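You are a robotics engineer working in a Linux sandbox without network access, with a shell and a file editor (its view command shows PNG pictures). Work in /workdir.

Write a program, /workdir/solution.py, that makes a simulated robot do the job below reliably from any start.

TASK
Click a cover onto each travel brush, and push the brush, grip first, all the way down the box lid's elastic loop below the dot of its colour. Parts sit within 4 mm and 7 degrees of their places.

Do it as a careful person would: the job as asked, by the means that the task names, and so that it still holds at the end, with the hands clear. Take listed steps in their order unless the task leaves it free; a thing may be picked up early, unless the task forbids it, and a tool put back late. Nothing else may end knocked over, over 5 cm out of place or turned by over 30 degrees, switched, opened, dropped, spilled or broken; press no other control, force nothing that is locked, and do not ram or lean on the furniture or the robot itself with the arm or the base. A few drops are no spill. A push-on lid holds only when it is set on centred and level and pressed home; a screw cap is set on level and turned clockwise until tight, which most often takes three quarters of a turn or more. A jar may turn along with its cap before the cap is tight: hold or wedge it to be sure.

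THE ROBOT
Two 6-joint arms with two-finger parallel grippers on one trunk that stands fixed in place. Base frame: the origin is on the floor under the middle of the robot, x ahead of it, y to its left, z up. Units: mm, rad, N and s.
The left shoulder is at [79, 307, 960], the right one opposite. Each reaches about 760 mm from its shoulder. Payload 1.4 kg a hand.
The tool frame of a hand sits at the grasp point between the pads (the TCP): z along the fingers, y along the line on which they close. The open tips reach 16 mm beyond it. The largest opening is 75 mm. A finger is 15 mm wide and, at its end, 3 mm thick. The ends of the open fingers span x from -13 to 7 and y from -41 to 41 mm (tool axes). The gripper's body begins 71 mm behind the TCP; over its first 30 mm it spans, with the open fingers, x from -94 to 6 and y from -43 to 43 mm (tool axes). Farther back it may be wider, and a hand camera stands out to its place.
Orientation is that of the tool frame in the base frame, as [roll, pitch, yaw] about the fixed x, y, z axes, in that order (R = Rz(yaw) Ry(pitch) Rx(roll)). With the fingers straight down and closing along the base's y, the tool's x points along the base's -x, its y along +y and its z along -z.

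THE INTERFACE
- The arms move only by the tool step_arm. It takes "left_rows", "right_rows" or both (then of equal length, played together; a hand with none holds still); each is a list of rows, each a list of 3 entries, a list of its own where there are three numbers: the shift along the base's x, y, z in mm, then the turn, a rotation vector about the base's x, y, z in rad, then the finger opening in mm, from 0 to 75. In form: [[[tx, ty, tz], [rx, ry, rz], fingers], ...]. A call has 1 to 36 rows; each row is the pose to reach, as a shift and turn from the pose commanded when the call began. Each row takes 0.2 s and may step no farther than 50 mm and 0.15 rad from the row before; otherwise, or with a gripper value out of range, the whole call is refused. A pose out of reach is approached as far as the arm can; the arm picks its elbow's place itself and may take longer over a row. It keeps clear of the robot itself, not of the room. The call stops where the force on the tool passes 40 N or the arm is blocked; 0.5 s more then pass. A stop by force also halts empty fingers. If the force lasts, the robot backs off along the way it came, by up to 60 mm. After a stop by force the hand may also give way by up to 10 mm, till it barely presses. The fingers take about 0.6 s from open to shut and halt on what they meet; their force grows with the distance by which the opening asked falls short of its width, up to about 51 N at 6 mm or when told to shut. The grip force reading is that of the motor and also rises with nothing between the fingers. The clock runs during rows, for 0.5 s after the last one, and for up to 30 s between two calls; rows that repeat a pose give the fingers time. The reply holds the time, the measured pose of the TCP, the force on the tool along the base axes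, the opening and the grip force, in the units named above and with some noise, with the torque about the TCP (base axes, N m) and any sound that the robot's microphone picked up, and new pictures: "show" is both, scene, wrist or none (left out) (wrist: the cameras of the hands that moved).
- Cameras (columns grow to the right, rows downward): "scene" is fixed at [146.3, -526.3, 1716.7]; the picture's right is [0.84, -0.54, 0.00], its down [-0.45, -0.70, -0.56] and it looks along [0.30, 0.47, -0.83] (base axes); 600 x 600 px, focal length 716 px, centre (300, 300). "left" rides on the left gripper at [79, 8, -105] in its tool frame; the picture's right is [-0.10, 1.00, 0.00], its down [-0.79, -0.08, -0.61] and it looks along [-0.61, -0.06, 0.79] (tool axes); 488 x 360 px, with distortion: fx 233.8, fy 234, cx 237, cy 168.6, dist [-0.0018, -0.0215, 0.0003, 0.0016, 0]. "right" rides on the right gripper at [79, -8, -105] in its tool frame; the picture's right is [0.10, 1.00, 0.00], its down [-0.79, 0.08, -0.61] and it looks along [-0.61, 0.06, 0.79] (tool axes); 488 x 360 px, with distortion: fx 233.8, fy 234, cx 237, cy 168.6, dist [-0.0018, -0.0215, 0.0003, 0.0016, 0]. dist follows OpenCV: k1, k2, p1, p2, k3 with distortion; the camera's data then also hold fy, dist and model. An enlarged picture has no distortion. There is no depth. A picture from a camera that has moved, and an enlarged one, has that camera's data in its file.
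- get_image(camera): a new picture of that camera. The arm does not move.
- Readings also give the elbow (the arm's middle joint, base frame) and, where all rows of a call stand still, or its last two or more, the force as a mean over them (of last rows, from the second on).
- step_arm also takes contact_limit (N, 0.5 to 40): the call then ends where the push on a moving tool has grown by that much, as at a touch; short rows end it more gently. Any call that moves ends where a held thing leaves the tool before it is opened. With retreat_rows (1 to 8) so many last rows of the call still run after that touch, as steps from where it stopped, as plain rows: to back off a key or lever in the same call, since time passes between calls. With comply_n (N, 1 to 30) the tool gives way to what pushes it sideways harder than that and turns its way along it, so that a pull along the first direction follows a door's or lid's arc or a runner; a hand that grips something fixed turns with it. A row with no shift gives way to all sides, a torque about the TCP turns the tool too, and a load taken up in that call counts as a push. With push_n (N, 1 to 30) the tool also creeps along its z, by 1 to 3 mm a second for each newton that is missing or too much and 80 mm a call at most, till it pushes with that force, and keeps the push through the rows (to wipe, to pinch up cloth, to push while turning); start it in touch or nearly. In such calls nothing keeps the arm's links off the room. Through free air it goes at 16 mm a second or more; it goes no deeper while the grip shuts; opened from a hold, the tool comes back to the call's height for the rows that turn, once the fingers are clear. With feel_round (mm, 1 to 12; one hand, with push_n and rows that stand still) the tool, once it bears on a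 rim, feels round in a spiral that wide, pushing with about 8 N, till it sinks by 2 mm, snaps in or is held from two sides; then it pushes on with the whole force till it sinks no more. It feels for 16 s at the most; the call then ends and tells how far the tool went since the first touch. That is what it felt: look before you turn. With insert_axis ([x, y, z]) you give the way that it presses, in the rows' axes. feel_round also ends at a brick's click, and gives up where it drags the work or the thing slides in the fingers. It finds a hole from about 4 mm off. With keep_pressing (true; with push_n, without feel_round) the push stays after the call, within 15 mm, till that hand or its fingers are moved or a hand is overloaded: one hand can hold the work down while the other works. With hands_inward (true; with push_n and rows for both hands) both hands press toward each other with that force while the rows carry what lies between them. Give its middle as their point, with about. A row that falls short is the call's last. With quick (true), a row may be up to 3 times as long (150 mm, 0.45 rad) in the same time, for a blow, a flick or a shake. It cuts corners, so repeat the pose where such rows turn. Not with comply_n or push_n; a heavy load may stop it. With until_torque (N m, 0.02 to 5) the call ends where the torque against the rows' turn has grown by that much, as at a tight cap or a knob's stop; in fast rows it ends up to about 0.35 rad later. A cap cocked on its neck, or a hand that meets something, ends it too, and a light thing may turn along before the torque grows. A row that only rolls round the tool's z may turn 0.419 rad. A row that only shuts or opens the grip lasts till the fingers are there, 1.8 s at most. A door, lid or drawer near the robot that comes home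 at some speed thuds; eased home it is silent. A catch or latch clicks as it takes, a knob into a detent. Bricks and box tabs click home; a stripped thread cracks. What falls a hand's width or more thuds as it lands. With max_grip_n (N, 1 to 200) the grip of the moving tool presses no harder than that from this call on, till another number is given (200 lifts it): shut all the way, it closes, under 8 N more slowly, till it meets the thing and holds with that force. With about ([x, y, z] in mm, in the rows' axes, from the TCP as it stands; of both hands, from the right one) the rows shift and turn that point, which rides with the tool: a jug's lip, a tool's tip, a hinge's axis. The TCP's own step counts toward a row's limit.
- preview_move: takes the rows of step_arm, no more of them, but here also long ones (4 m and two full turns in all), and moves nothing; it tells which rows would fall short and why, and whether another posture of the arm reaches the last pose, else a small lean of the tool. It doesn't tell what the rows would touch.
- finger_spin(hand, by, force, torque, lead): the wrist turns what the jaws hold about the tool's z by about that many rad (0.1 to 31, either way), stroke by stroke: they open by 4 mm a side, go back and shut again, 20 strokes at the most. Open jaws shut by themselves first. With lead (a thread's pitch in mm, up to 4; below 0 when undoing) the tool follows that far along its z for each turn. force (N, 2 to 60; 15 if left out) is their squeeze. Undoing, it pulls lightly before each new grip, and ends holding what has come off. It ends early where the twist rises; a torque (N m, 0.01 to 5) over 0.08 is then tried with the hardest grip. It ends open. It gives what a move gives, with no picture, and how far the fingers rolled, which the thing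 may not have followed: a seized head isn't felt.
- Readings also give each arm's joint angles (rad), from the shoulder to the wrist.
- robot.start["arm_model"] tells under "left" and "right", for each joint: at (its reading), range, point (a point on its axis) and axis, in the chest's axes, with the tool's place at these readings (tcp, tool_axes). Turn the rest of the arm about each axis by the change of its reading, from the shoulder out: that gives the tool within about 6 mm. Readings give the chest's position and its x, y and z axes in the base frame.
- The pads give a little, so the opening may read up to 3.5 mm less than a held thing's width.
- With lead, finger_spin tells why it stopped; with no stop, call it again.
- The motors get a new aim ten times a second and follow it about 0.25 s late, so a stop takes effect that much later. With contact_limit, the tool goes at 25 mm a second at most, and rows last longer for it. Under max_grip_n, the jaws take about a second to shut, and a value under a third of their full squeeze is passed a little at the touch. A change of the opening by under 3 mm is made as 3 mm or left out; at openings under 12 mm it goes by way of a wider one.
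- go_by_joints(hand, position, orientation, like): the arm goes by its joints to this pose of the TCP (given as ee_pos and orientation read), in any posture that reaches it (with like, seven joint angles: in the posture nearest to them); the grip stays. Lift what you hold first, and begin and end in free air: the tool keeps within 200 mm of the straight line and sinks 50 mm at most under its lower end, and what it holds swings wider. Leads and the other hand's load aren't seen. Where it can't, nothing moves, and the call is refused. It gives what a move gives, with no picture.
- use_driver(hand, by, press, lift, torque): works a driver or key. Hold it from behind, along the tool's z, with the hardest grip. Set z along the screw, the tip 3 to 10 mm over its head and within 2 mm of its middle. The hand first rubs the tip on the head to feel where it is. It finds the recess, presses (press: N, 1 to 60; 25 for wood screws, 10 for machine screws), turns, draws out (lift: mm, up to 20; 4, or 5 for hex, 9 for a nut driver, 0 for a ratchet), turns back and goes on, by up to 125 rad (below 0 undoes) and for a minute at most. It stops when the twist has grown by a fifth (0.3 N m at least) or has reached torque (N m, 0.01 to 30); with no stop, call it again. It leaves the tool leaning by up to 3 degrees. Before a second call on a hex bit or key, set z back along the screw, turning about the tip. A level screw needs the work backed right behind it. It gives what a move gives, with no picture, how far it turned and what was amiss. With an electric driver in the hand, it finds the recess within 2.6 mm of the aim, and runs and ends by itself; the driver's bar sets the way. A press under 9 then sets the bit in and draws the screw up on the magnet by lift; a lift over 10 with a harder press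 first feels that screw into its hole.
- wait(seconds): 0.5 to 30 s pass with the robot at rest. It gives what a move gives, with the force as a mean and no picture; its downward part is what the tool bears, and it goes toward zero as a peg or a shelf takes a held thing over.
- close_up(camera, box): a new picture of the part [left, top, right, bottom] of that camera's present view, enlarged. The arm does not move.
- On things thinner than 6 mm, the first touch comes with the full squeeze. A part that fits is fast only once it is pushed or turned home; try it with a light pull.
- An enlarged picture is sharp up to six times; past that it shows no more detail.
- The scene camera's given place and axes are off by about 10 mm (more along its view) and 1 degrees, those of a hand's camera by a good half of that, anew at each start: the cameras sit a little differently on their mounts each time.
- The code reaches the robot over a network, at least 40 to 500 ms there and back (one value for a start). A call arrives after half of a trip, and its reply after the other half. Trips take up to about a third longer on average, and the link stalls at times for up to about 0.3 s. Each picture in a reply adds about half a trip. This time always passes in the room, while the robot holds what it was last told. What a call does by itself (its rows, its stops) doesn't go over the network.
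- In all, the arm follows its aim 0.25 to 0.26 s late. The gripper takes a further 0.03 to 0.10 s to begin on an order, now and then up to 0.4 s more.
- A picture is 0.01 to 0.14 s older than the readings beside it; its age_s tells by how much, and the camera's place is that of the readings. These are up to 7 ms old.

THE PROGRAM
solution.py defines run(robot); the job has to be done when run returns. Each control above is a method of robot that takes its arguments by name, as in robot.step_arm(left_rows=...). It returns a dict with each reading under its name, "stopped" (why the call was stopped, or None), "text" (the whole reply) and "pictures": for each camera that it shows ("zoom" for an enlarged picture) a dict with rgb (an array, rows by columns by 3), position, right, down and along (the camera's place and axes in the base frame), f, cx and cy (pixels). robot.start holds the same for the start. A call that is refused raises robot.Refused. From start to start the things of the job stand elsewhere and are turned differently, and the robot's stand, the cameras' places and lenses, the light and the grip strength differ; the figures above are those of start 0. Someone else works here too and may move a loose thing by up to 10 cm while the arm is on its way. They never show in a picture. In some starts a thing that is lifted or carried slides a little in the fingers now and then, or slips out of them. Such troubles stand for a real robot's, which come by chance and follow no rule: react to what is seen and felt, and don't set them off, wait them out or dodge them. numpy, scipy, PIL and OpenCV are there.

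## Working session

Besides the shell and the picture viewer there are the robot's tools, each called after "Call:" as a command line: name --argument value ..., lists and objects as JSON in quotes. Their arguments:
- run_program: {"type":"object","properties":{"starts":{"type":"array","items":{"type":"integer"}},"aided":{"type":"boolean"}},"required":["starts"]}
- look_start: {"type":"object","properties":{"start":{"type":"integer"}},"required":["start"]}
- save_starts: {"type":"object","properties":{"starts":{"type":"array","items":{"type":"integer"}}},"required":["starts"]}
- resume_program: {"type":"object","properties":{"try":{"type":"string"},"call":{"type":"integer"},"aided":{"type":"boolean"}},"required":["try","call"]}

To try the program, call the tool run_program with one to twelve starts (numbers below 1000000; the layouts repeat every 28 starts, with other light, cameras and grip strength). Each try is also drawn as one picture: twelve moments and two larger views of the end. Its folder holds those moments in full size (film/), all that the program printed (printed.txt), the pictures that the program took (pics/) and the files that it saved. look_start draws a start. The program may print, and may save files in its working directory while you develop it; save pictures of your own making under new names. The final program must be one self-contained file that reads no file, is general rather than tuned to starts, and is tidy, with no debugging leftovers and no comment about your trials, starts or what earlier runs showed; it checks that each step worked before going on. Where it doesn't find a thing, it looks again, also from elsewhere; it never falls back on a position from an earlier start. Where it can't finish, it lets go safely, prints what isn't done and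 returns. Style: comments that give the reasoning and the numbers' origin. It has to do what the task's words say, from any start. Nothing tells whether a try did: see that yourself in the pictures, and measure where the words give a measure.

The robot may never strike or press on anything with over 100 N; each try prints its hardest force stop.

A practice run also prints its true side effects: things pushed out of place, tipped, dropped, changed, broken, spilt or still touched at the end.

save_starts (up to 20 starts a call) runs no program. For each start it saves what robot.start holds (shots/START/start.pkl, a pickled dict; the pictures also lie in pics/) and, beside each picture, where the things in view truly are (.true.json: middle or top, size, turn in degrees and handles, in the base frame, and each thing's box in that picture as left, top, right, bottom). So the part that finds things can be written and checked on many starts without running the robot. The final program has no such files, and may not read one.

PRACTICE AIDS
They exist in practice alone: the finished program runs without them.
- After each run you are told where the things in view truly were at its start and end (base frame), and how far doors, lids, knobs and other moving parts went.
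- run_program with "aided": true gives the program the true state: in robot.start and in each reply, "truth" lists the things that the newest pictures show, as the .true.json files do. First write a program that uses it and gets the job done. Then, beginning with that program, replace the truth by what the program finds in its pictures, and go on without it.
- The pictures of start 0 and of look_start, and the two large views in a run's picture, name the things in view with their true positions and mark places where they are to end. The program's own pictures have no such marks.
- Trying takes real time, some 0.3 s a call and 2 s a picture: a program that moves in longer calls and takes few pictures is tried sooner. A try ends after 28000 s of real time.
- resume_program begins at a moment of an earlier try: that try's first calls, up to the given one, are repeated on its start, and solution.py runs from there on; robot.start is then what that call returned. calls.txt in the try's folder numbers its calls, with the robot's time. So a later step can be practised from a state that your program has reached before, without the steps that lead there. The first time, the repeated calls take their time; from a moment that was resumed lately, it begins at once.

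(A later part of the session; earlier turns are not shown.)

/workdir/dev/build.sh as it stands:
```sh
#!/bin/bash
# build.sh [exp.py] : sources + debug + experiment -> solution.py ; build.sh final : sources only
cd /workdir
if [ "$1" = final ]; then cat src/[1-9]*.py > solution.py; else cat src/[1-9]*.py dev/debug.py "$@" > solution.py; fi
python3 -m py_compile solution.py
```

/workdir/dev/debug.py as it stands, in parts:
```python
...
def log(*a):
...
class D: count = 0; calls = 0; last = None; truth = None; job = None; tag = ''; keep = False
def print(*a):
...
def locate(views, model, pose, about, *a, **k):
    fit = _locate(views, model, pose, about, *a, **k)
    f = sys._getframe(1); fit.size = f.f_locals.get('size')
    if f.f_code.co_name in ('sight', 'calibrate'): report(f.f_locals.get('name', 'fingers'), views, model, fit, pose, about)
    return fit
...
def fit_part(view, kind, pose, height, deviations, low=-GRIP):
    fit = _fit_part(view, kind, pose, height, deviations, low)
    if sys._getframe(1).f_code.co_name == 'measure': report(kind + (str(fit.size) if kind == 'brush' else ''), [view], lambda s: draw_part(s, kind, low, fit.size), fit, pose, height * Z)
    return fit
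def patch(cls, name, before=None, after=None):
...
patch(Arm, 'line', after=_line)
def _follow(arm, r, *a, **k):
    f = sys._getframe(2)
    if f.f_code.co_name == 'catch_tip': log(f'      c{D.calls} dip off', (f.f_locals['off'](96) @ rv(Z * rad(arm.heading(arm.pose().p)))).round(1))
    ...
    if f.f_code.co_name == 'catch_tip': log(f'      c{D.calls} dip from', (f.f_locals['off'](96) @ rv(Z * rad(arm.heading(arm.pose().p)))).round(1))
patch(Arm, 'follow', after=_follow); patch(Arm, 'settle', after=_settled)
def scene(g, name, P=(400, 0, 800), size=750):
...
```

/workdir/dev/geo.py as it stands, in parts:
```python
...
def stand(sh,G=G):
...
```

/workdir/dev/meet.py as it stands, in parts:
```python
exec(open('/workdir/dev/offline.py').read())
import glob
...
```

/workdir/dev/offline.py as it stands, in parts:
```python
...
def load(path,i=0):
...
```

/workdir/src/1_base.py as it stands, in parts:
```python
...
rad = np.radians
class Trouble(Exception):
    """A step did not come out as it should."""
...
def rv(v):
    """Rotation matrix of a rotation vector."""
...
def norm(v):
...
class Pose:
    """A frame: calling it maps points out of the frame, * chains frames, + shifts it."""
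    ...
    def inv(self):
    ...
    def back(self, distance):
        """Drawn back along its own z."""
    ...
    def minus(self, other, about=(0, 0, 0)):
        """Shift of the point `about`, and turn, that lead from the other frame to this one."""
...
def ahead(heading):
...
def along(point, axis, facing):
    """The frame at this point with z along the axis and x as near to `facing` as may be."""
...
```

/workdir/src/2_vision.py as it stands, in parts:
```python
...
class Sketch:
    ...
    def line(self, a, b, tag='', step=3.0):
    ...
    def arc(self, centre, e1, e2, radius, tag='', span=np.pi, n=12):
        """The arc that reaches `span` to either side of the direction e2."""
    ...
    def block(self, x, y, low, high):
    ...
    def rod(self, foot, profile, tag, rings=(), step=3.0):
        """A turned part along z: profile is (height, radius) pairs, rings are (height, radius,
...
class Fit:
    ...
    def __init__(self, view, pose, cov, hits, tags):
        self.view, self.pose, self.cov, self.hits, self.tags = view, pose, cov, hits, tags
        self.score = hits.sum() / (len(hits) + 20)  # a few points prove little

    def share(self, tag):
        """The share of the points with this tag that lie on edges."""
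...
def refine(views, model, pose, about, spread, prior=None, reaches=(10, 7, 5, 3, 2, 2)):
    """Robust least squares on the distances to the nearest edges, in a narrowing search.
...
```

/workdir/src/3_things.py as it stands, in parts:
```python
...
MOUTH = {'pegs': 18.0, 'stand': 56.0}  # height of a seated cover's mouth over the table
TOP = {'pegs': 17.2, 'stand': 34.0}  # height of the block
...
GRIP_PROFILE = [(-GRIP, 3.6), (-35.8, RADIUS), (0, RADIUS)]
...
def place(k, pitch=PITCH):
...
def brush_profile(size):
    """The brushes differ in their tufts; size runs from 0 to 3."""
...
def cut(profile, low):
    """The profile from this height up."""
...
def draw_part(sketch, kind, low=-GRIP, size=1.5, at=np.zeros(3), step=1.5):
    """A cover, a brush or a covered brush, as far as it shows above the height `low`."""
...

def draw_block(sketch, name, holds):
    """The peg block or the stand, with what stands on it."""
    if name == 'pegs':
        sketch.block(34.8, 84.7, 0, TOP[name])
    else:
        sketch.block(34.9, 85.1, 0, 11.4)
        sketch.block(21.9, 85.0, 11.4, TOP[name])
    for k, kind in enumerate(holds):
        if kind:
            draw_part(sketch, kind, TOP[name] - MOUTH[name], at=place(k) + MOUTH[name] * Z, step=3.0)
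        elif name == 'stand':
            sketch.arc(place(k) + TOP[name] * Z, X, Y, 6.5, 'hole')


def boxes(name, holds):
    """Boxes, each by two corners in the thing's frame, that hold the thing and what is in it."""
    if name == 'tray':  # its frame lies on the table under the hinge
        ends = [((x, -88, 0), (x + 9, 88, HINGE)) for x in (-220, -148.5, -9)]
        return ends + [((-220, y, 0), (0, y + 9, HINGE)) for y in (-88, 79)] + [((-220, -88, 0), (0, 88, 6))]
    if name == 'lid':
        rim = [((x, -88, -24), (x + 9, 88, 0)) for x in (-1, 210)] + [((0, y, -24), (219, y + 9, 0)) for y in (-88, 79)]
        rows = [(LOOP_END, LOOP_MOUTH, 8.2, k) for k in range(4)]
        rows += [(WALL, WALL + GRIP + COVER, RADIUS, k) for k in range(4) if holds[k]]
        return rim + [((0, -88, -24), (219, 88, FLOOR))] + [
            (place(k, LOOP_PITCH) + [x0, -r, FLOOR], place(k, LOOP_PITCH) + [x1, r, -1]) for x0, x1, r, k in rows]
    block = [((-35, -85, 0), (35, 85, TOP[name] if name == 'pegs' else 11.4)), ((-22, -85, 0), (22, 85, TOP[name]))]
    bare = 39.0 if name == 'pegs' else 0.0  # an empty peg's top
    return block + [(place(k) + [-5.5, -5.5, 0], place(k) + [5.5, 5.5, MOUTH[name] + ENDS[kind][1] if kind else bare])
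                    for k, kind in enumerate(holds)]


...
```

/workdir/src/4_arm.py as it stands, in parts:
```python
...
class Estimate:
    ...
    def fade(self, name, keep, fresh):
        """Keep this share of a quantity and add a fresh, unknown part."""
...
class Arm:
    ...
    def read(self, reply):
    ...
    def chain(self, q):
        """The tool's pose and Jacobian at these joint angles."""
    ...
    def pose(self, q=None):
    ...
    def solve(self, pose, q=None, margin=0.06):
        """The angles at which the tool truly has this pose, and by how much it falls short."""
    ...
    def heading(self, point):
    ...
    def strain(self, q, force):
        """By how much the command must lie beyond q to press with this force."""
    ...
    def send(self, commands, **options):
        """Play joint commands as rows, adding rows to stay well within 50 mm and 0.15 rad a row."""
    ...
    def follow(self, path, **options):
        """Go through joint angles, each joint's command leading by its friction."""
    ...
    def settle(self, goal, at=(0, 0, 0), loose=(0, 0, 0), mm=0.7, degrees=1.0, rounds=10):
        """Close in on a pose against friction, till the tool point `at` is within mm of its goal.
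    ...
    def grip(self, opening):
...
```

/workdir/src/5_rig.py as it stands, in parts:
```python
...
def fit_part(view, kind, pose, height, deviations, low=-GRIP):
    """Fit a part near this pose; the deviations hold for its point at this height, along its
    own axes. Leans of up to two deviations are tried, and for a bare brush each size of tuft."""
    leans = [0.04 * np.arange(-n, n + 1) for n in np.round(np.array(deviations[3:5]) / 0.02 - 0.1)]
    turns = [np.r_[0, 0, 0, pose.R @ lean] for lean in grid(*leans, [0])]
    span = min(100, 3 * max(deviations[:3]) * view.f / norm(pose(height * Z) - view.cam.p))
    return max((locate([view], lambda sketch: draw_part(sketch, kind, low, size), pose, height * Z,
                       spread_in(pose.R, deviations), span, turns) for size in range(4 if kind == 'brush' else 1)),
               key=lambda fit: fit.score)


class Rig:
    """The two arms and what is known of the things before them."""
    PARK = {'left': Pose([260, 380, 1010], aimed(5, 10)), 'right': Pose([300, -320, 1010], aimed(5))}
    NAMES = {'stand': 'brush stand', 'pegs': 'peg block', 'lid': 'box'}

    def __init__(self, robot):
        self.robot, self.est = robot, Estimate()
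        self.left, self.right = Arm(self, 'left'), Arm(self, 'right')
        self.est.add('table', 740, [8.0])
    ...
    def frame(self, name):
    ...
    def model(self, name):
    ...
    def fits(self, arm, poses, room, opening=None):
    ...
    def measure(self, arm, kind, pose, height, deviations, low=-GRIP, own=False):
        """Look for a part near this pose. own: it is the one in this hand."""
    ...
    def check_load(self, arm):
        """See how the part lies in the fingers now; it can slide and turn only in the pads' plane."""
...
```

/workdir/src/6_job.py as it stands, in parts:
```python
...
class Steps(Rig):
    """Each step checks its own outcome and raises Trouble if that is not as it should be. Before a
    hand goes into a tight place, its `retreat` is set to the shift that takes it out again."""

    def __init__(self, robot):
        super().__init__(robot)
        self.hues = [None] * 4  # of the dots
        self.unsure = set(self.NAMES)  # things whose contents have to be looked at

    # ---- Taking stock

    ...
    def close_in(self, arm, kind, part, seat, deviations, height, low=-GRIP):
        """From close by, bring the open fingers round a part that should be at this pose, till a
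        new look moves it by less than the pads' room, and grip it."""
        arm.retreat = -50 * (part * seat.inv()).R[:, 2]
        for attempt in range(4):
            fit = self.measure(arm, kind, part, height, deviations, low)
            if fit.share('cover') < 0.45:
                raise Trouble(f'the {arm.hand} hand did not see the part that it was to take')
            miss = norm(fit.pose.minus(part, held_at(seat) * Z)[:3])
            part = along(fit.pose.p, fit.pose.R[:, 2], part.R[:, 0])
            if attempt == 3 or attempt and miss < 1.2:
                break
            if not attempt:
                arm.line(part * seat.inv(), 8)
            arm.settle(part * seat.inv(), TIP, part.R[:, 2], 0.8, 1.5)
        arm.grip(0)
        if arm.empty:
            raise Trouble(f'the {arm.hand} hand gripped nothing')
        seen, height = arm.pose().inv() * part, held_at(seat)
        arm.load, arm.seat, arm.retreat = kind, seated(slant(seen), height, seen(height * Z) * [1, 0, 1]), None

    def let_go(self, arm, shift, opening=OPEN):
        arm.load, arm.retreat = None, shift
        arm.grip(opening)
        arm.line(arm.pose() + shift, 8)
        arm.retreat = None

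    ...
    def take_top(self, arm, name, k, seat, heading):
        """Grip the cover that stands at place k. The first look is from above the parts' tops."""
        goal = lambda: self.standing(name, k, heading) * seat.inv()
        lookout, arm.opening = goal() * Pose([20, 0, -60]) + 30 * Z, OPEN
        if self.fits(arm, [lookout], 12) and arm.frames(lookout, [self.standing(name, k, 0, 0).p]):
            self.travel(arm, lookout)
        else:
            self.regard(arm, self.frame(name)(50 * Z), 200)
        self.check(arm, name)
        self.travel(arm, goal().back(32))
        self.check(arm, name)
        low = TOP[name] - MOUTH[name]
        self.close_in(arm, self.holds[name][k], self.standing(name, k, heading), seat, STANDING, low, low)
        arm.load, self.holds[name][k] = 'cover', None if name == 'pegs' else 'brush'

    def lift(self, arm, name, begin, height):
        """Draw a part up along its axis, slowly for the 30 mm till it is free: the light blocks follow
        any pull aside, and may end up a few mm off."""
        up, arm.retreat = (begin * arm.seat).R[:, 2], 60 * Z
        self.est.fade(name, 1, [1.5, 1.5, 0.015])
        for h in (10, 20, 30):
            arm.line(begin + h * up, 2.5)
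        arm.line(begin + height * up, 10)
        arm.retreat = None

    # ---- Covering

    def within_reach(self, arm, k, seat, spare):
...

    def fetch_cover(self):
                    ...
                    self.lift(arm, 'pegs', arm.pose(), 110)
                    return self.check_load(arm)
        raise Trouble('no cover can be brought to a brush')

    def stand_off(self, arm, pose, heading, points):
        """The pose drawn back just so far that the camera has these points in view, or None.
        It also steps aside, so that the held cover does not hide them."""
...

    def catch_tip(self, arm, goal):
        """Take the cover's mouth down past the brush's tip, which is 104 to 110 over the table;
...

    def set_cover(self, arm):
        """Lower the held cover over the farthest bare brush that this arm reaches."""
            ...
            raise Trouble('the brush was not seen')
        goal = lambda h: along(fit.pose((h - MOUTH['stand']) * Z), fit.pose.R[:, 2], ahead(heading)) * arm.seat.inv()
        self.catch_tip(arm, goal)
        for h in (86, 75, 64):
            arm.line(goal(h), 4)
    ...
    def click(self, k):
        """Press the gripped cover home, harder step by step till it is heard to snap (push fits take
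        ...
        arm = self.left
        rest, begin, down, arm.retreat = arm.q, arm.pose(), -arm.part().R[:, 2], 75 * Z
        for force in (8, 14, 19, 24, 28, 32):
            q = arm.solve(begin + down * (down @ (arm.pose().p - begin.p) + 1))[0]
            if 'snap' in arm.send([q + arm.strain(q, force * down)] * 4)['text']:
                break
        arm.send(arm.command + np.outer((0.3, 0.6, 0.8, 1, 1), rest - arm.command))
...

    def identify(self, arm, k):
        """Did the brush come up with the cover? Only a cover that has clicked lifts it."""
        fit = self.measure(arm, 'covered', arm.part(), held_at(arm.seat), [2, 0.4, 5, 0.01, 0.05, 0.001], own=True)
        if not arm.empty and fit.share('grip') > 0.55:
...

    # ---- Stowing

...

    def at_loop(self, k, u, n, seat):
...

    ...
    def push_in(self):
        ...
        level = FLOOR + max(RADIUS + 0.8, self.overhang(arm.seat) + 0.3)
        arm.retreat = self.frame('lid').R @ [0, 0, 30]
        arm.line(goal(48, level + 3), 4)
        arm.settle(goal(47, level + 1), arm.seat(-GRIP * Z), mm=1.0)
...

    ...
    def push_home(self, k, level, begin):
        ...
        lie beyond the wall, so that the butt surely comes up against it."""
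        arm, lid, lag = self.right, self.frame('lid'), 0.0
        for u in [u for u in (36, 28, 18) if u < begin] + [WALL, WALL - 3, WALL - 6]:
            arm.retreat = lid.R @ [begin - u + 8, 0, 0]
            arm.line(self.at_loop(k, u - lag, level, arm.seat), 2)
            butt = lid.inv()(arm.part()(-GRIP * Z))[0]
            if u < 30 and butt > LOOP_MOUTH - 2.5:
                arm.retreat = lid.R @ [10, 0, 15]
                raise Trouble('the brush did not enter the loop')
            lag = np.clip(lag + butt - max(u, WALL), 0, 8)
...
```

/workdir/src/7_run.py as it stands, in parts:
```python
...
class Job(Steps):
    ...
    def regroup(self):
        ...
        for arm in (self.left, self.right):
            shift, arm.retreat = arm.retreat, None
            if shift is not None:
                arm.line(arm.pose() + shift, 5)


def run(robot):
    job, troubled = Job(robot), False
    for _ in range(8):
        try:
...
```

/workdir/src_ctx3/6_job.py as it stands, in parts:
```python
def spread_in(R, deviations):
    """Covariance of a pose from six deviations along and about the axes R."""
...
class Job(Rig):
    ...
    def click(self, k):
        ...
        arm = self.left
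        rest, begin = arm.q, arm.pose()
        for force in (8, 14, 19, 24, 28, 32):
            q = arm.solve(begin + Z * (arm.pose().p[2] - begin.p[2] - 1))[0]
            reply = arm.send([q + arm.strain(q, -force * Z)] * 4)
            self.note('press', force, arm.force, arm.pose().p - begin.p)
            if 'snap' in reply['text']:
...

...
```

View /tmp/m.png

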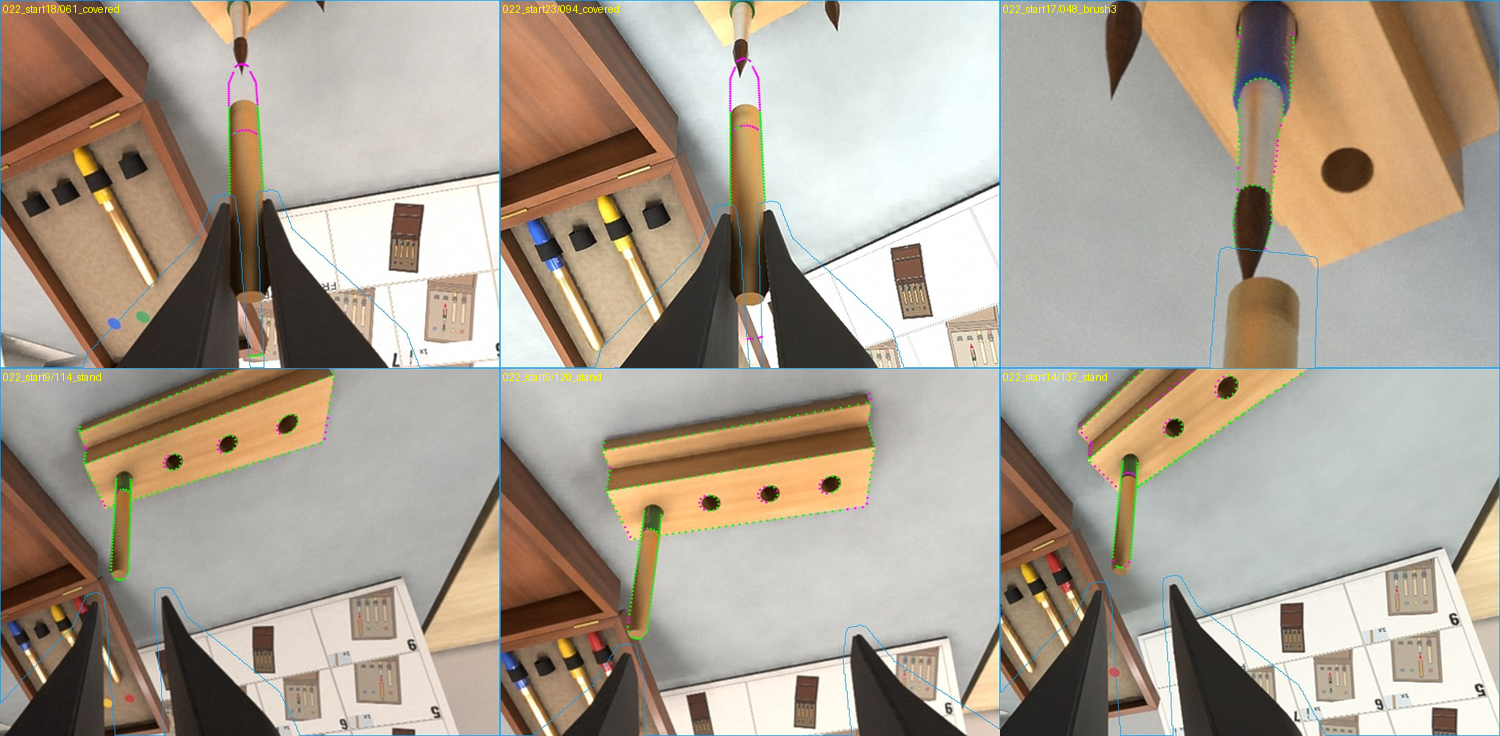

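```bash
cd /workdir && grep -A42 "== take_stock c495" runs/022_start14/log.txt | grep -v "hue" | cut -c1-170; cat > /tmp/t.py <<'EOF'
exec(open('/workdir/dev/offline.py').read())
def short(sketch,holds):
    sketch.block(34.9, 85.1, 0, 11.4); sketch.block(21.9, 85.0, 11.4, 34)
    for k,kind in enumerate(holds):
        if kind: sketch.rod(place(k)+56*Z,cut(GRIP_PROFILE,-22),'grip')
        else: sketch.arc(place(k) + 34 * Z, X, Y, 6.5, 'hole')
for f in sorted(glob.glob('/workdir/runs/022_start*/*stock_stand.pkl'))[::2]:
    g,v,d=load(f); P=Pose(d['fp'],d['fR']); out=[]
    for m in (g.model('stand'),lambda s:short(s,g.holds['stand'])):
        fit=refine([v],m,P,35*Z,[40,40,40,.1,.1,.3]); out.append('%.2f'%fit.score+str((np.sqrt(np.diag(fit.cov))*[1,1,1,57,57,57]).round(1))+str((fit.pose.R[:2,2]*57).round(1)))
    print(f.split('/')[3],''.join((x or '-')[-1] for x in g.holds['stand']),*out)
EOF
python3 /tmp/t.py
```

```text
== take_stock c495 t776.9 lid ---- C--- h-hh
   [144 c497] lid score 0.89 n 292 at [495.5 -47.7 779.5] sd [0.3 0.2 0.5] moved [-1.9 -1.2 -1.   0.2  0.2  0.2]
      STOCK lid True ['home', None, 'home', 'home']
== take_cover c497 t783.5 ---- C--- h-hh
      take_top stand 0 slant 20 heading -24
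   [145 c500] stand score 0.72 n 192 at [453.8 183.  745.5] sd [0.9 0.5 1.4] moved [-3.1 -0.6  4.3  5.9 -1.3  3.5]
   [146 c501] stand score 0.75 n 201 at [454.  183.2 745.2] sd [0.9 0.5 1.4] moved [-0.8 -3.5  4.1  5.8 -1.6  0.1]
PRINT c501 Trouble: the brush stand is not where it was
== regroup c504 t793.2 ---- C--- h-hh
== find c506 t797.5 stand ---- C--- h-hh
   [150 c509] stand score 0.68 n 268 at [455.6 182.2 743.6] sd [0.8 0.3 1.2] moved [ 3.1 -2.1  2.5  5.6 -1.5  0.8]
   [151 c510] stand score 0.57 n 142 at [ 413.7 -204.   776.7] sd [1.5 2.5 2.3] moved [-19.3  50.5  35.6  -0.7  -3.6  -2.3]
   [152 c511] stand score 0.39 n 277 at [317.  -53.5 742.6] sd [0.5 1.  1.7] moved [  1.6 -17.9   1.6   0.7   1.   -0.6]
   [153 c512] stand score 0.33 n 114 at [598.1 506.2 777.9] sd [10.3  9.6  8.4] moved [34.8  2.  36.9 -0.3  1.2  5.1]
   [154 c515] stand score 0.37 n 270 at [ 456.3 -290.4  720.3] sd [1.5 2.3 1.8] moved [ 23.1 -27.7 -20.7  -1.9   2.7  -3.1]
   [155 c516] stand score 0.75 n 207 at [454.1 181.  740.9] sd [1.3 0.3 1.4] moved [ 7.  -0.5 -0.3  6.6 -0.3  3.7]
   [156 c517] stand score 0.41 n 302 at [341.8 -45.  723.1] sd [1.  0.7 2. ] moved [ 24.3   3.1 -17.9  -0.1  -2.4  -0.4]
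   [157 c518] stand score 0.39 n 210 at [198.6 116.  722.8] sd [0.7 0.9 4.1] moved [ 13.   21.1 -18.4   4.8   3.9   0.7]
   [158 c521] stand score 0.72 n 283 at [456.7 180.3 740.5] sd [0.4 0.2 0.8] moved [ 4.4 -0.8 -0.4  0.3 -0.3 -2.3]
== take_stock c521 t809.7 stand ---- C--- h-hh
   [159 c523] stand score 0.69 n 259 at [456.5 180.5 740.3] sd [0.4 0.2 0.6] moved [ 0.6  0.9 -0.6 -0.4  0.  -0.3]
      STOCK stand True ['covered', None, None, None]
== take_stock c523 t813.8 pegs ---- C--- h-hh
   [160 c526] pegs score 0.83 n 102 at [ 439.  -259.6  742.5] sd [0.4 0.6 0.6] moved [ 0.8  0.5  1.6 -0.1  0.1 -0.1]
      STOCK pegs True [None, None, None, None]
== take_stock c526 t822.5 lid ---- C--- h-hh
   [161 c528] lid score 0.89 n 291 at [498.7 -47.  781. ] sd [0.3 0.2 0.5] moved [ 1.8 -0.4 -0.8  0.2 -0.2  0.1]
      STOCK lid True ['home', None, 'home', 'home']
== take_cover c528 t828.9 ---- C--- h-hh
      take_top stand 0 slant 20 heading -24
   [162 c531] stand score 0.57 n 177 at [456.7 179.7 740.8] sd [0.6 0.3 1.1] moved [-0.  -0.9 -0.2  0.  -0.1  0.1]
   [163 c533] stand score 0.56 n 170 at [456.6 180.2 740.6] sd [0.6 0.3 0.9] moved [ 0.  -0.2 -0.4  0.1 -0.1  0.1]
   [164 c534] covered score 0.71 n 158 at [466.4 119.1 797. ] sd [0.6 0.4 0.8] moved [0.3 0.3 0.1 5.5 1.5 0. ]
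   [165 c536] covered score 0.78 n 158 at [467.  118.2 798.6] sd [0.7 0.3 0.5] moved [ 0.1 -0.3  1.7  0.5  2.1  0. ]
   [166 c539] covered score 0.76 n 158 at [466.8 118.2 798.9] sd [0.7 0.4 0.6] moved [-0.1 -0.1  0.3 -0.1 -0.5  0. ]
== click c540 t847.9 0 ---- b--- h-hh
   TEXT 542 heard: snap
022_start14 hhhh 0.85[0.3 0.1 0.5 0.2 0.4 0.2][0.4 0.9] 0.82[0.4 0.2 0.7 0.3 0.6 0.3][0.1 1. ]
022_start14 d--- 0.69[0.4 0.2 0.5 0.3 0.5 0.3][-0.   0.3] 0.84[0.4 0.2 0.6 0.4 0.5 0.3][0.  0.3]
022_start17 hhhh 0.83[0.3 0.2 0.6 0.2 0.3 0.2][0.1 0.3] 0.82[0.5 0.3 0.8 0.4 0.6 0.2][-0.2  0.4]
022_start18 hhhh 0.84[0.3 0.1 0.5 0.2 0.3 0.2][0.2 1.6] 0.82[0.4 0.2 0.6 0.3 0.6 0.2][-0.2  1.6]
022_start18 hhh- 0.80[0.4 0.3 0.6 0.3 0.4 0.2][ 0.2 -0.6] 0.82[0.5 0.4 0.7 0.4 0.5 0.3][ 0.  -0.6]
022_start18 hhh- 0.80[0.3 0.3 0.6 0.2 0.4 0.2][ 0.3 -0.2] 0.82[0.4 0.4 0.7 0.4 0.5 0.3][ 0.1 -0.3]
022_start18 hhh- 0.81[0.4 0.3 0.6 0.3 0.4 0.2][ 0.2 -0.4] 0.82[0.5 0.4 0.7 0.4 0.5 0.3][-0.  -0.5]
022_start19 hhhh 0.85[0.4 0.1 0.5 0.2 0.3 0.2][0.2 0.3] 0.81[0.5 0.1 0.7 0.3 0.6 0.3][-0.1  0.3]
022_start19 hhhh 0.83[0.2 0.4 0.5 0.3 0.3 0.2][-0.2 -0.6] 0.81[0.3 0.4 0.7 0.5 0.5 0.3][-0.4 -1. ]
022_start19 hhhh 0.82[0.2 0.3 0.5 0.3 0.3 0.2][-0.2 -0.3] 0.82[0.3 0.4 0.7 0.5 0.5 0.3][-0.4 -0.6]
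022_start20 hhhh 0.84[0.4 0.3 0.6 0.2 0.3 0.1][0.2 1.1] 0.82[0.5 0.3 0.9 0.3 0.5 0.2][-0.2  1.3]
022_start21 hhh- 0.81[0.3 0.7 0.8 0.2 0.2 0.1][ 0.  -0.1] 0.78[0.4 0.8 1.  0.4 0.4 0.2][ 0.1 -0.1]
022_start21 hh-- 0.86[0.3 0.1 0.4 0.2 0.4 0.2][-0.1  0.1] 0.87[0.3 0.2 0.4 0.4 0.5 0.3][-0.2  0. ]
022_start23 hh-- 0.77[0.4 0.5 0.7 0.3 0.4 0.2][-0.1 -0.1] 0.85[0.4 0.5 0.8 0.4 0.5 0.2][ 0.  -0.2]
022_start23 hh-- 0.78[0.4 0.5 0.7 0.3 0.4 0.2][ 0.  -0.3] 0.84[0.4 0.5 0.8 0.4 0.5 0.2][ 0.2 -0.4]
022_start23 hh-- 0.79[0.4 0.5 0.7 0.3 0.4 0.2][-0.2 -0.3] 0.85[0.5 0.5 0.8 0.4 0.5 0.2][ 0.1 -0.4]
022_start23 hh-- 0.76[0.4 0.5 0.7 0.3 0.4 0.2][-0.1 -0.3] 0.85[0.4 0.5 0.8 0.4 0.5 0.2][ 0.1 -0.5]
022_start9 hhhh 0.85[0.3 0.1 0.4 0.2 0.4 0.2][0.1 0.6] 0.84[0.3 0.2 0.5 0.4 0.5 0.3][-0.   0.7]
```

```bash
cd /workdir && grep -A22 "== click c540" runs/022_start14/log.txt | cut -c1-170; grep -n "" runs/022_start14/calls.txt | sed -n '538,552p' | cut -c1-150; ls runs/022_start14/film
```

```text
== click c540 t847.9 0 ---- b--- h-hh
   TEXT 542 heard: snap
      c544 lift off [-0.7  0.8 -4.5] F [-1.2  0.6 -3. ]
      c545 lift off [-2.6  1.9 -6. ] F [-1.4  0.6 -4.5]
      c546 lift off [-1.3 -0.1 -5.9] F [ 0.9 -0.2 -4.8]
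      c547 lift off [-0.4 -1.2 -5.7] F [-3.8  2.4 -4.1]
   [167 c548] covered score 0.76 n 151 at [468.7 103.5 908.8] sd [1.2 0.5 1. ] moved [ 0.1 -0.  -3.6 -0.2 -1.2  0. ]
   [168 c549] covered score 0.74 n 150 at [468.3 103.7 909.4] sd [1.  0.4 0.9] moved [ 0.1 -0.  -3.1 -0.2 -0.8  0. ]
      seat left h 59.9 [ 0.4 -0.4  6.5] slant 18.5 gap 10.6
   [169 c550] covered score 0.76 n 151 at [468.9 103.5 908.5] sd [1.  0.4 0.8] moved [ 0.   0.3 -0.9 -0.2 -0.7  0. ]
      seat left h 60.7 [ 0.4 -0.4  6.5] slant 17.9 gap 10.6
      hue 103 -> 1 [50. 71. 41.]
== hand_over c550 t861.8 left ---- ---- h-hh
   [170 c552] covered score 0.74 n 151 at [323.9 -26.5 972.2] sd [0.7 1.  0.6] moved [-0.5  0.3  0.   0.1  1.   0. ]
      seat left h 60.7 [0.9 0.2 6.3] slant 18.8 gap 10.6
   [171 c554] covered score 0.84 n 139 at [325.8 -27.1 972.8] sd [0.7 1.  0.9] moved [-0.2 -2.2  0.9  1.4 -0.   0. ]
   [172 c556] covered score 0.85 n 135 at [325.4 -27.5 973. ] sd [0.4 0.6 0.6] moved [-0.5  0.1 -0.3  0.1  0.1  0. ]
   [173 c560] covered score 0.80 n 134 at [324.8 -27.9 972.3] sd [0.3 0.5 0.5] moved [ 0.1  0.2 -1.  -0.   0.1  0. ]
== push_in c564 t889.8 ---- ---- h-hh
   [174 c565] covered score 0.79 n 96 at [324.2 -29.  971. ] sd [0.3 0.5 0.3] moved [ 0.  -0.   0.  -0.3 -0.1  0. ]
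      seat right h 16.8 [ 0.  -0.4  9.4] slant 90.0 gap 10.6
      hue 135 -> 1 [32. 66. 41.]
   [175 c567] lid score 0.88 n 229 at [495.3 -45.1 780.2] sd [0.2 0.3 0.3] moved [-1.6  1.1 -0.   0.   0.1 -0.1]
538:538 845.9 s step_arm
539:539 846.0 s close_up
540:540 847.9 s step_arm
541:541 849.3 s step_arm
542:542 850.7 s step_arm
543:543 852.3 s step_arm
544:544 854.2 s step_arm
545:545 856.4 s step_arm
546:546 858.8 s step_arm
547:547 861.8 s step_arm
548:548 861.9 s close_up
549:549 862.1 s close_up
550:550 862.4 s close_up
551:551 866.8 s step_arm
552:552 866.9 s close_up
00_0s.png
01_46s.png
02_84s.png
03_112s.png
04_156s.png
05_221s.png
06_310s.png
07_426s.png
08_587s.png
09_690s.png
10_805s.png
11_936s.png
```

View /workdir/runs/022_start14/film.png

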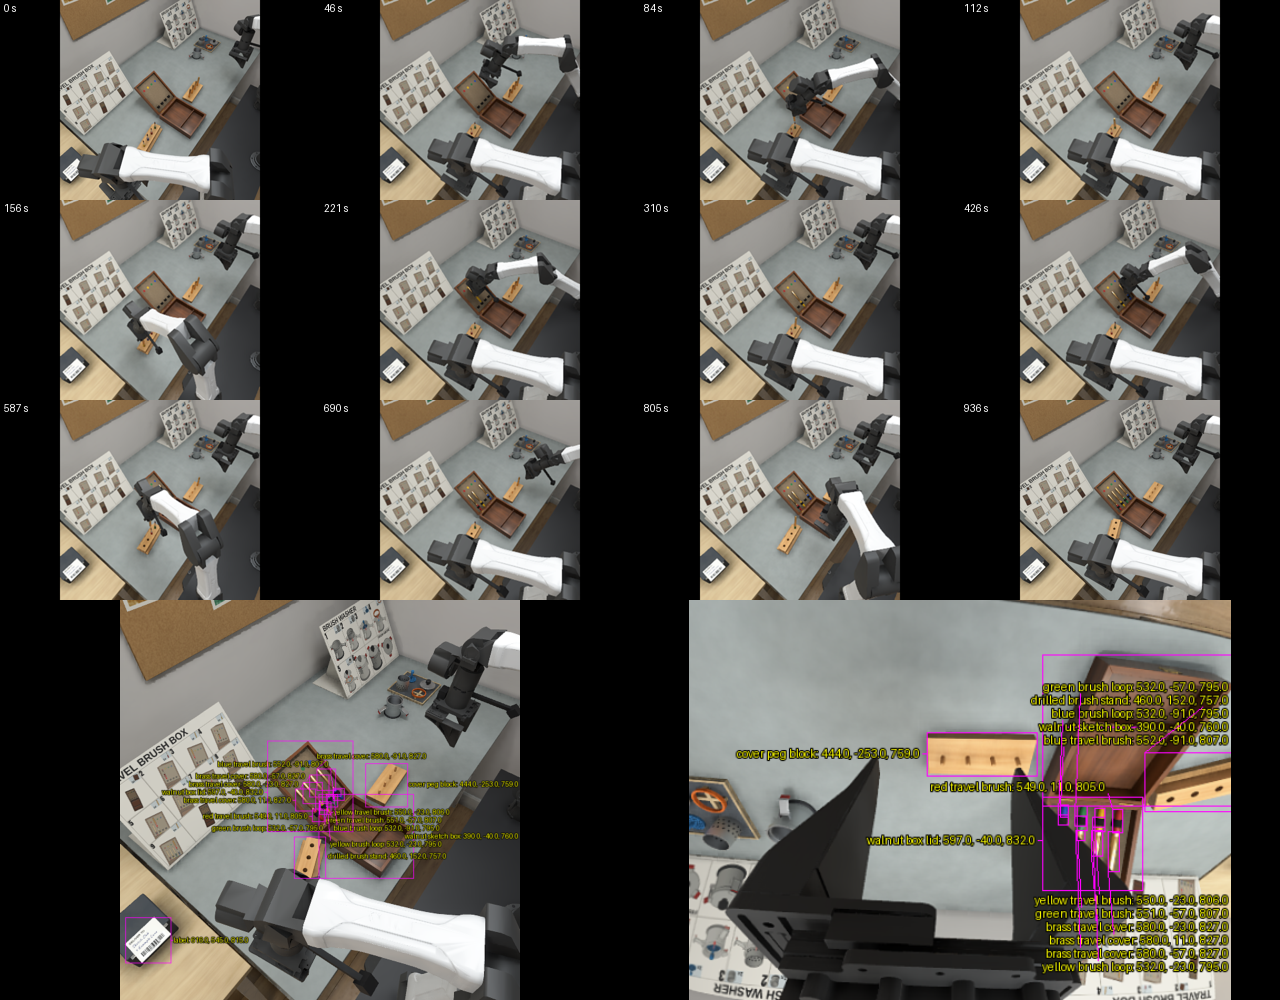

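```bash
cd /workdir && python3 - <<'EOF'
def sub(p,*pairs):
    s=open(p).read()
    for a,b in zip(pairs[::2],pairs[1::2]):
        assert s.count(a)==1,(p,a,s.count(a))
        s=s.replace(a,b)
    open(p,'w').write(s)
def between(p,a,b):
    s=open(p).read(); i=s.index(a); return s[i:s.index(b,i)]
p='src/3_things.py'
sub(p,between(p,'def draw_block','def boxes'),'''def draw_block(sketch, name, holds):
    """The peg block with its covers, or the stand. Of a brush only the grip is drawn: a brush
    may lean in its hole, and its whole length would then pull the fit askew."""
    if name == 'pegs':
        sketch.block(34.8, 84.7, 0, TOP[name])
    else:
        sketch.block(34.9, 85.1, 0, 11.4)
        sketch.block(21.9, 85.0, 11.4, TOP[name])
    for k, kind in enumerate(holds):
        at = place(k) + MOUTH[name] * Z
        if kind == 'cover':
            draw_part(sketch, kind, at=at, step=3.0)
        elif kind:
            sketch.rod(at, cut(GRIP_PROFILE, TOP[name] - MOUTH[name]), 'grip')
        elif name == 'stand':
            sketch.arc(place(k) + TOP[name] * Z, X, Y, 6.5, 'hole')


''')
sub('src/2_vision.py',"        self.score = hits.sum() / (len(hits) + 20)  # a few points prove little\n","        self.score = hits.sum() / (len(hits) + 20)  # a few points prove little\n        self.variant = 0  # which one it is, where several models were tried\n")
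p='src/5_rig.py'
sub(p,between(p,'    return max((locate([view], lambda sketch: draw_part','class Rig'),'''    fits = [locate([view], lambda sketch: draw_part(sketch, kind, low, size), pose, height * Z,
                   spread_in(pose.R, deviations), span, turns) for size in range(4 if kind == 'brush' else 1)]
    best = max(fits, key=lambda fit: fit.score)
    best.variant = fits.index(best)
    return best


''')
p='src/6_job.py'
sub(p,"its `retreat` is set to the shift that takes it out again","its `retreat` is set to the pose to which it can back out",
"        arm.retreat = -50 * (part * seat.inv()).R[:, 2]\n","        arm.retreat = (part * seat.inv()).back(32)\n",
'''        arm.load, arm.retreat = None, shift
        arm.grip(opening)
        arm.line(arm.pose() + shift, 8)
''','''        arm.load, arm.retreat = None, arm.pose() + shift
        arm.grip(opening)
        arm.line(arm.retreat, 8)
''',
'''        arm.load, self.holds[name][k] = 'cover', None if name == 'pegs' else 'brush'
''','''        arm.load, self.holds[name][k] = 'cover', None if name == 'pegs' else 'brush'
        part, pivot = arm.part(), Pose((low - 8) * Z)
        arm.retreat = arm.pose() + 75 * Z
        if norm(part.R[:2, 2]) > rad(2):  # drawn out aslant, it would wedge and take the block along
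            upright = along((part * pivot).p, Z, part.R[:, 0]) * pivot.inv() * arm.seat.inv()
            arm.line(upright, 2)
            arm.settle(upright, arm.seat(pivot.p), Z, 1.5, 1.5, 2)
''',
between(p,'        """Draw a part up along its axis','    # ---- Covering'),'''        """Draw a part straight up, slowly for the 30 mm till it is free: the light blocks follow
        any pull aside, and may end up a few mm off."""
        arm.retreat = begin + height * Z
        self.est.fade(name, 1, [1.5, 1.5, 0.015])
        for h in (10, 20, 30):
            arm.line(begin + h * Z, 2.5)
        arm.line(arm.retreat, 10)
        arm.retreat = None

''',
between(p,'    def catch_tip','    def set_cover'),'''    def catch_tip(self, arm, goal, tip):
        """Take the cover's mouth down past the brush's tip; goal(h) is the hand's pose with the mouth
        at height h. Elbow and wrist jerk the mouth by up to 6 mm as they start, more than its bore
        allows, so this bit is done on an arc, by the shoulder alone. A touch deflects the hand
        forward, so the arc crosses the brush's axis just above the tip and passes it on the near side."""
        q = arm.solve(goal(tip + 1))[0]
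        down = -np.eye(6)[1] / arm.chain(q)[1][2, 1]  # the shoulder's turn for 1 mm
        start, end = arm.pose(q - 7 * down), arm.pose(q + 11 * down)
        arm.line(start + 6 * Z, 10)
        arm.retreat = goal(125)
        arm.settle(start, arm.seat.p, Z)
        left = 18.0
        for _ in range(3):
            arm.follow(arm.q + np.outer(np.linspace(0.25, 1, 4), left * down))
            left = (arm.pose().p - end.p)[2]
            if norm(arm.pose(arm.q + left * down).minus(end, arm.seat.p)[:2]) > 4:
                break
            if left < 3:
                return
            left += 2
        raise Trouble("the cover's mouth missed the brush's tip")

''',
"        self.catch_tip(arm, goal)\n","        self.catch_tip(arm, goal, MOUTH['stand'] + brush_profile(fit.variant)[-1][0])\n",
'''        rest, begin, down, arm.retreat = arm.q, arm.pose(), -arm.part().R[:, 2], 75 * Z
        for force in (8, 14, 19, 24, 28, 32):
            q = arm.solve(begin + down * (down @ (arm.pose().p - begin.p) + 1))[0]
            if 'snap' in arm.send([q + arm.strain(q, force * down)] * 4)['text']:
''','''        rest, begin = arm.q, arm.pose()
        for force in (8, 14, 19, 24, 28, 32):
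            q = arm.solve(begin + Z * (arm.pose().p[2] - begin.p[2] - 1))[0]
            if 'snap' in arm.send([q + arm.strain(q, -force * Z)] * 4)['text']:
''',
between(p,"        fit = self.measure(arm, 'covered', arm.part(), held_at","    # ---- Stowing"),'''        self.check_load(arm)
        if self.measure(arm, 'covered', arm.part(), 0, [0.4] * 3 + [0.004] * 3, own=True).share('grip') > 0.55:
            arm.load, self.holds['stand'][k] = 'covered', None

''',
"        arm.retreat = self.frame('lid').R @ [0, 0, 30]\n","        arm.retreat = goal(50, 20)\n",
'''        arm, lid, lag = self.right, self.frame('lid'), 0.0
''','''        arm, lid, lag, above = self.right, self.frame('lid'), 0.0, self.right.retreat
''',
"            arm.retreat = lid.R @ [begin - u + 8, 0, 0]\n","            arm.retreat = self.at_loop(k, begin + 8, level, arm.seat)\n",
"                arm.retreat = lid.R @ [10, 0, 15]\n","                arm.retreat = above\n")
sub('src/7_run.py','''            shift, arm.retreat = arm.retreat, None
            if shift is not None:
                arm.line(arm.pose() + shift, 5)
''','''            retreat, arm.retreat = arm.retreat, None
            if retreat:
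                arm.line(retreat, 5)
''',"range(8)","range(12)")
p='dev/debug.py'
sub(p,between(p,'def _follow','patch(Arm, \'follow\''),'''def _dip(tag, ref):
    def show(arm, r, *a, **k):
        f = sys._getframe(2)
        if f.f_code.co_name == 'catch_tip': log(f'      c{D.calls} dip', tag, (arm.pose().minus(f.f_locals[ref], arm.seat.p)[:3] @ rv(Z * rad(arm.heading(arm.pose().p)))).round(1))
    return show
_follow, _settled = _dip('off', 'end'), _dip('from', 'start')
''',"f = sys._getframe(1); fit.size = f.f_locals.get('size')","f = sys._getframe(1)","str(fit.size)","str(fit.variant)","low, fit.size)","low, fit.variant)")
EOF
dev/build.sh && grep -n "retreat" src/*.py
```

```text
src/4_arm.py:78:        self.retreat = None
src/6_job.py:20:    hand goes into a tight place, its `retreat` is set to the pose to which it can back out."""
src/6_job.py:94:        arm.retreat = (part * seat.inv()).back(32)
src/6_job.py:110:        arm.load, arm.seat, arm.retreat = kind, seated(slant(seen), height, seen(height * Z) * [1, 0, 1]), None
src/6_job.py:113:        arm.load, arm.retreat = None, arm.pose() + shift
src/6_job.py:115:        arm.line(arm.retreat, 8)
src/6_job.py:116:        arm.retreat = None
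src/6_job.py:144:        arm.retreat = arm.pose() + 75 * Z
src/6_job.py:153:        arm.retreat = begin + height * Z
src/6_job.py:157:        arm.line(arm.retreat, 10)
src/6_job.py:158:        arm.retreat = None
src/6_job.py:199:        arm.retreat = goal(125)
src/6_job.py:353:        arm.retreat = goal(50, 20)
src/6_job.py:368:        arm, lid, lag, above = self.right, self.frame('lid'), 0.0, self.right.retreat
src/6_job.py:370:            arm.retreat = self.at_loop(k, begin + 8, level, arm.seat)
src/6_job.py:374:                arm.retreat = above
src/7_run.py:40:            retreat, arm.retreat = arm.retreat, None
src/7_run.py:41:            if retreat:
src/7_run.py:42:                arm.line(retreat, 5)
```

```bash
cd /workdir && cat > dev/ed.py <<'EOF'
def sub(p,*pairs):
    s=open(p).read()
    for a,b in zip(pairs[::2],pairs[1::2]):
        assert s.count(a)==1,(p,a,s.count(a))
        s=s.replace(a,b)
    open(p,'w').write(s)
def between(p,a,b):
    s=open(p).read(); i=s.index(a); return s[i:s.index(b,i)]
EOF
python3 - <<'EOF'
exec(open('dev/ed.py').read())
p='src/6_job.py'
sub(p,between(p,"        goal = lambda h: along(fit.pose((h - MOUTH","        self.holds['stand'][k] = 'covered'"),'''        upright = lambda point: along(point, Z, ahead(heading)) * arm.seat.inv()
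        self.catch_tip(arm, upright(fit.pose(brush_profile(fit.variant)[-1][0] * Z)))
        seated_pose = upright(fit.pose(low * Z) - low * Z)  # on the way down, the cover rights a leaning brush
        for above in (30, 19, 8):
            arm.line(seated_pose + above * Z, 4)
            arm.settle(seated_pose + above * Z, arm.seat.p, Z, 1.5, 2.0, 2)
            if (arm.pose().p - seated_pose.p)[2] > above + 9:  # friction alone holds the arm back by up to 5 mm
                raise Trouble('the cover did not go over the brush')
        if arm is self.left:
            arm.line(seated_pose + 2 * Z, 2)
            return self.click(k)
''',
between(p,"    def catch_tip","        down = -np.eye"),'''    def catch_tip(self, arm, at_tip):
        """Take the cover's mouth down past the brush's tip. Elbow and wrist jerk the mouth by up to
        6 mm as they start, more than its bore allows, so this bit is done on an arc, by the shoulder
        alone. A touch deflects the hand forward, so the arc keeps just to the near side of the tip."""
        q = arm.solve(at_tip + Z)[0]
''',"arm.retreat = goal(125)","arm.retreat = at_tip + 18 * Z")
EOF
dev/build.sh
```

```text
(no output)
```

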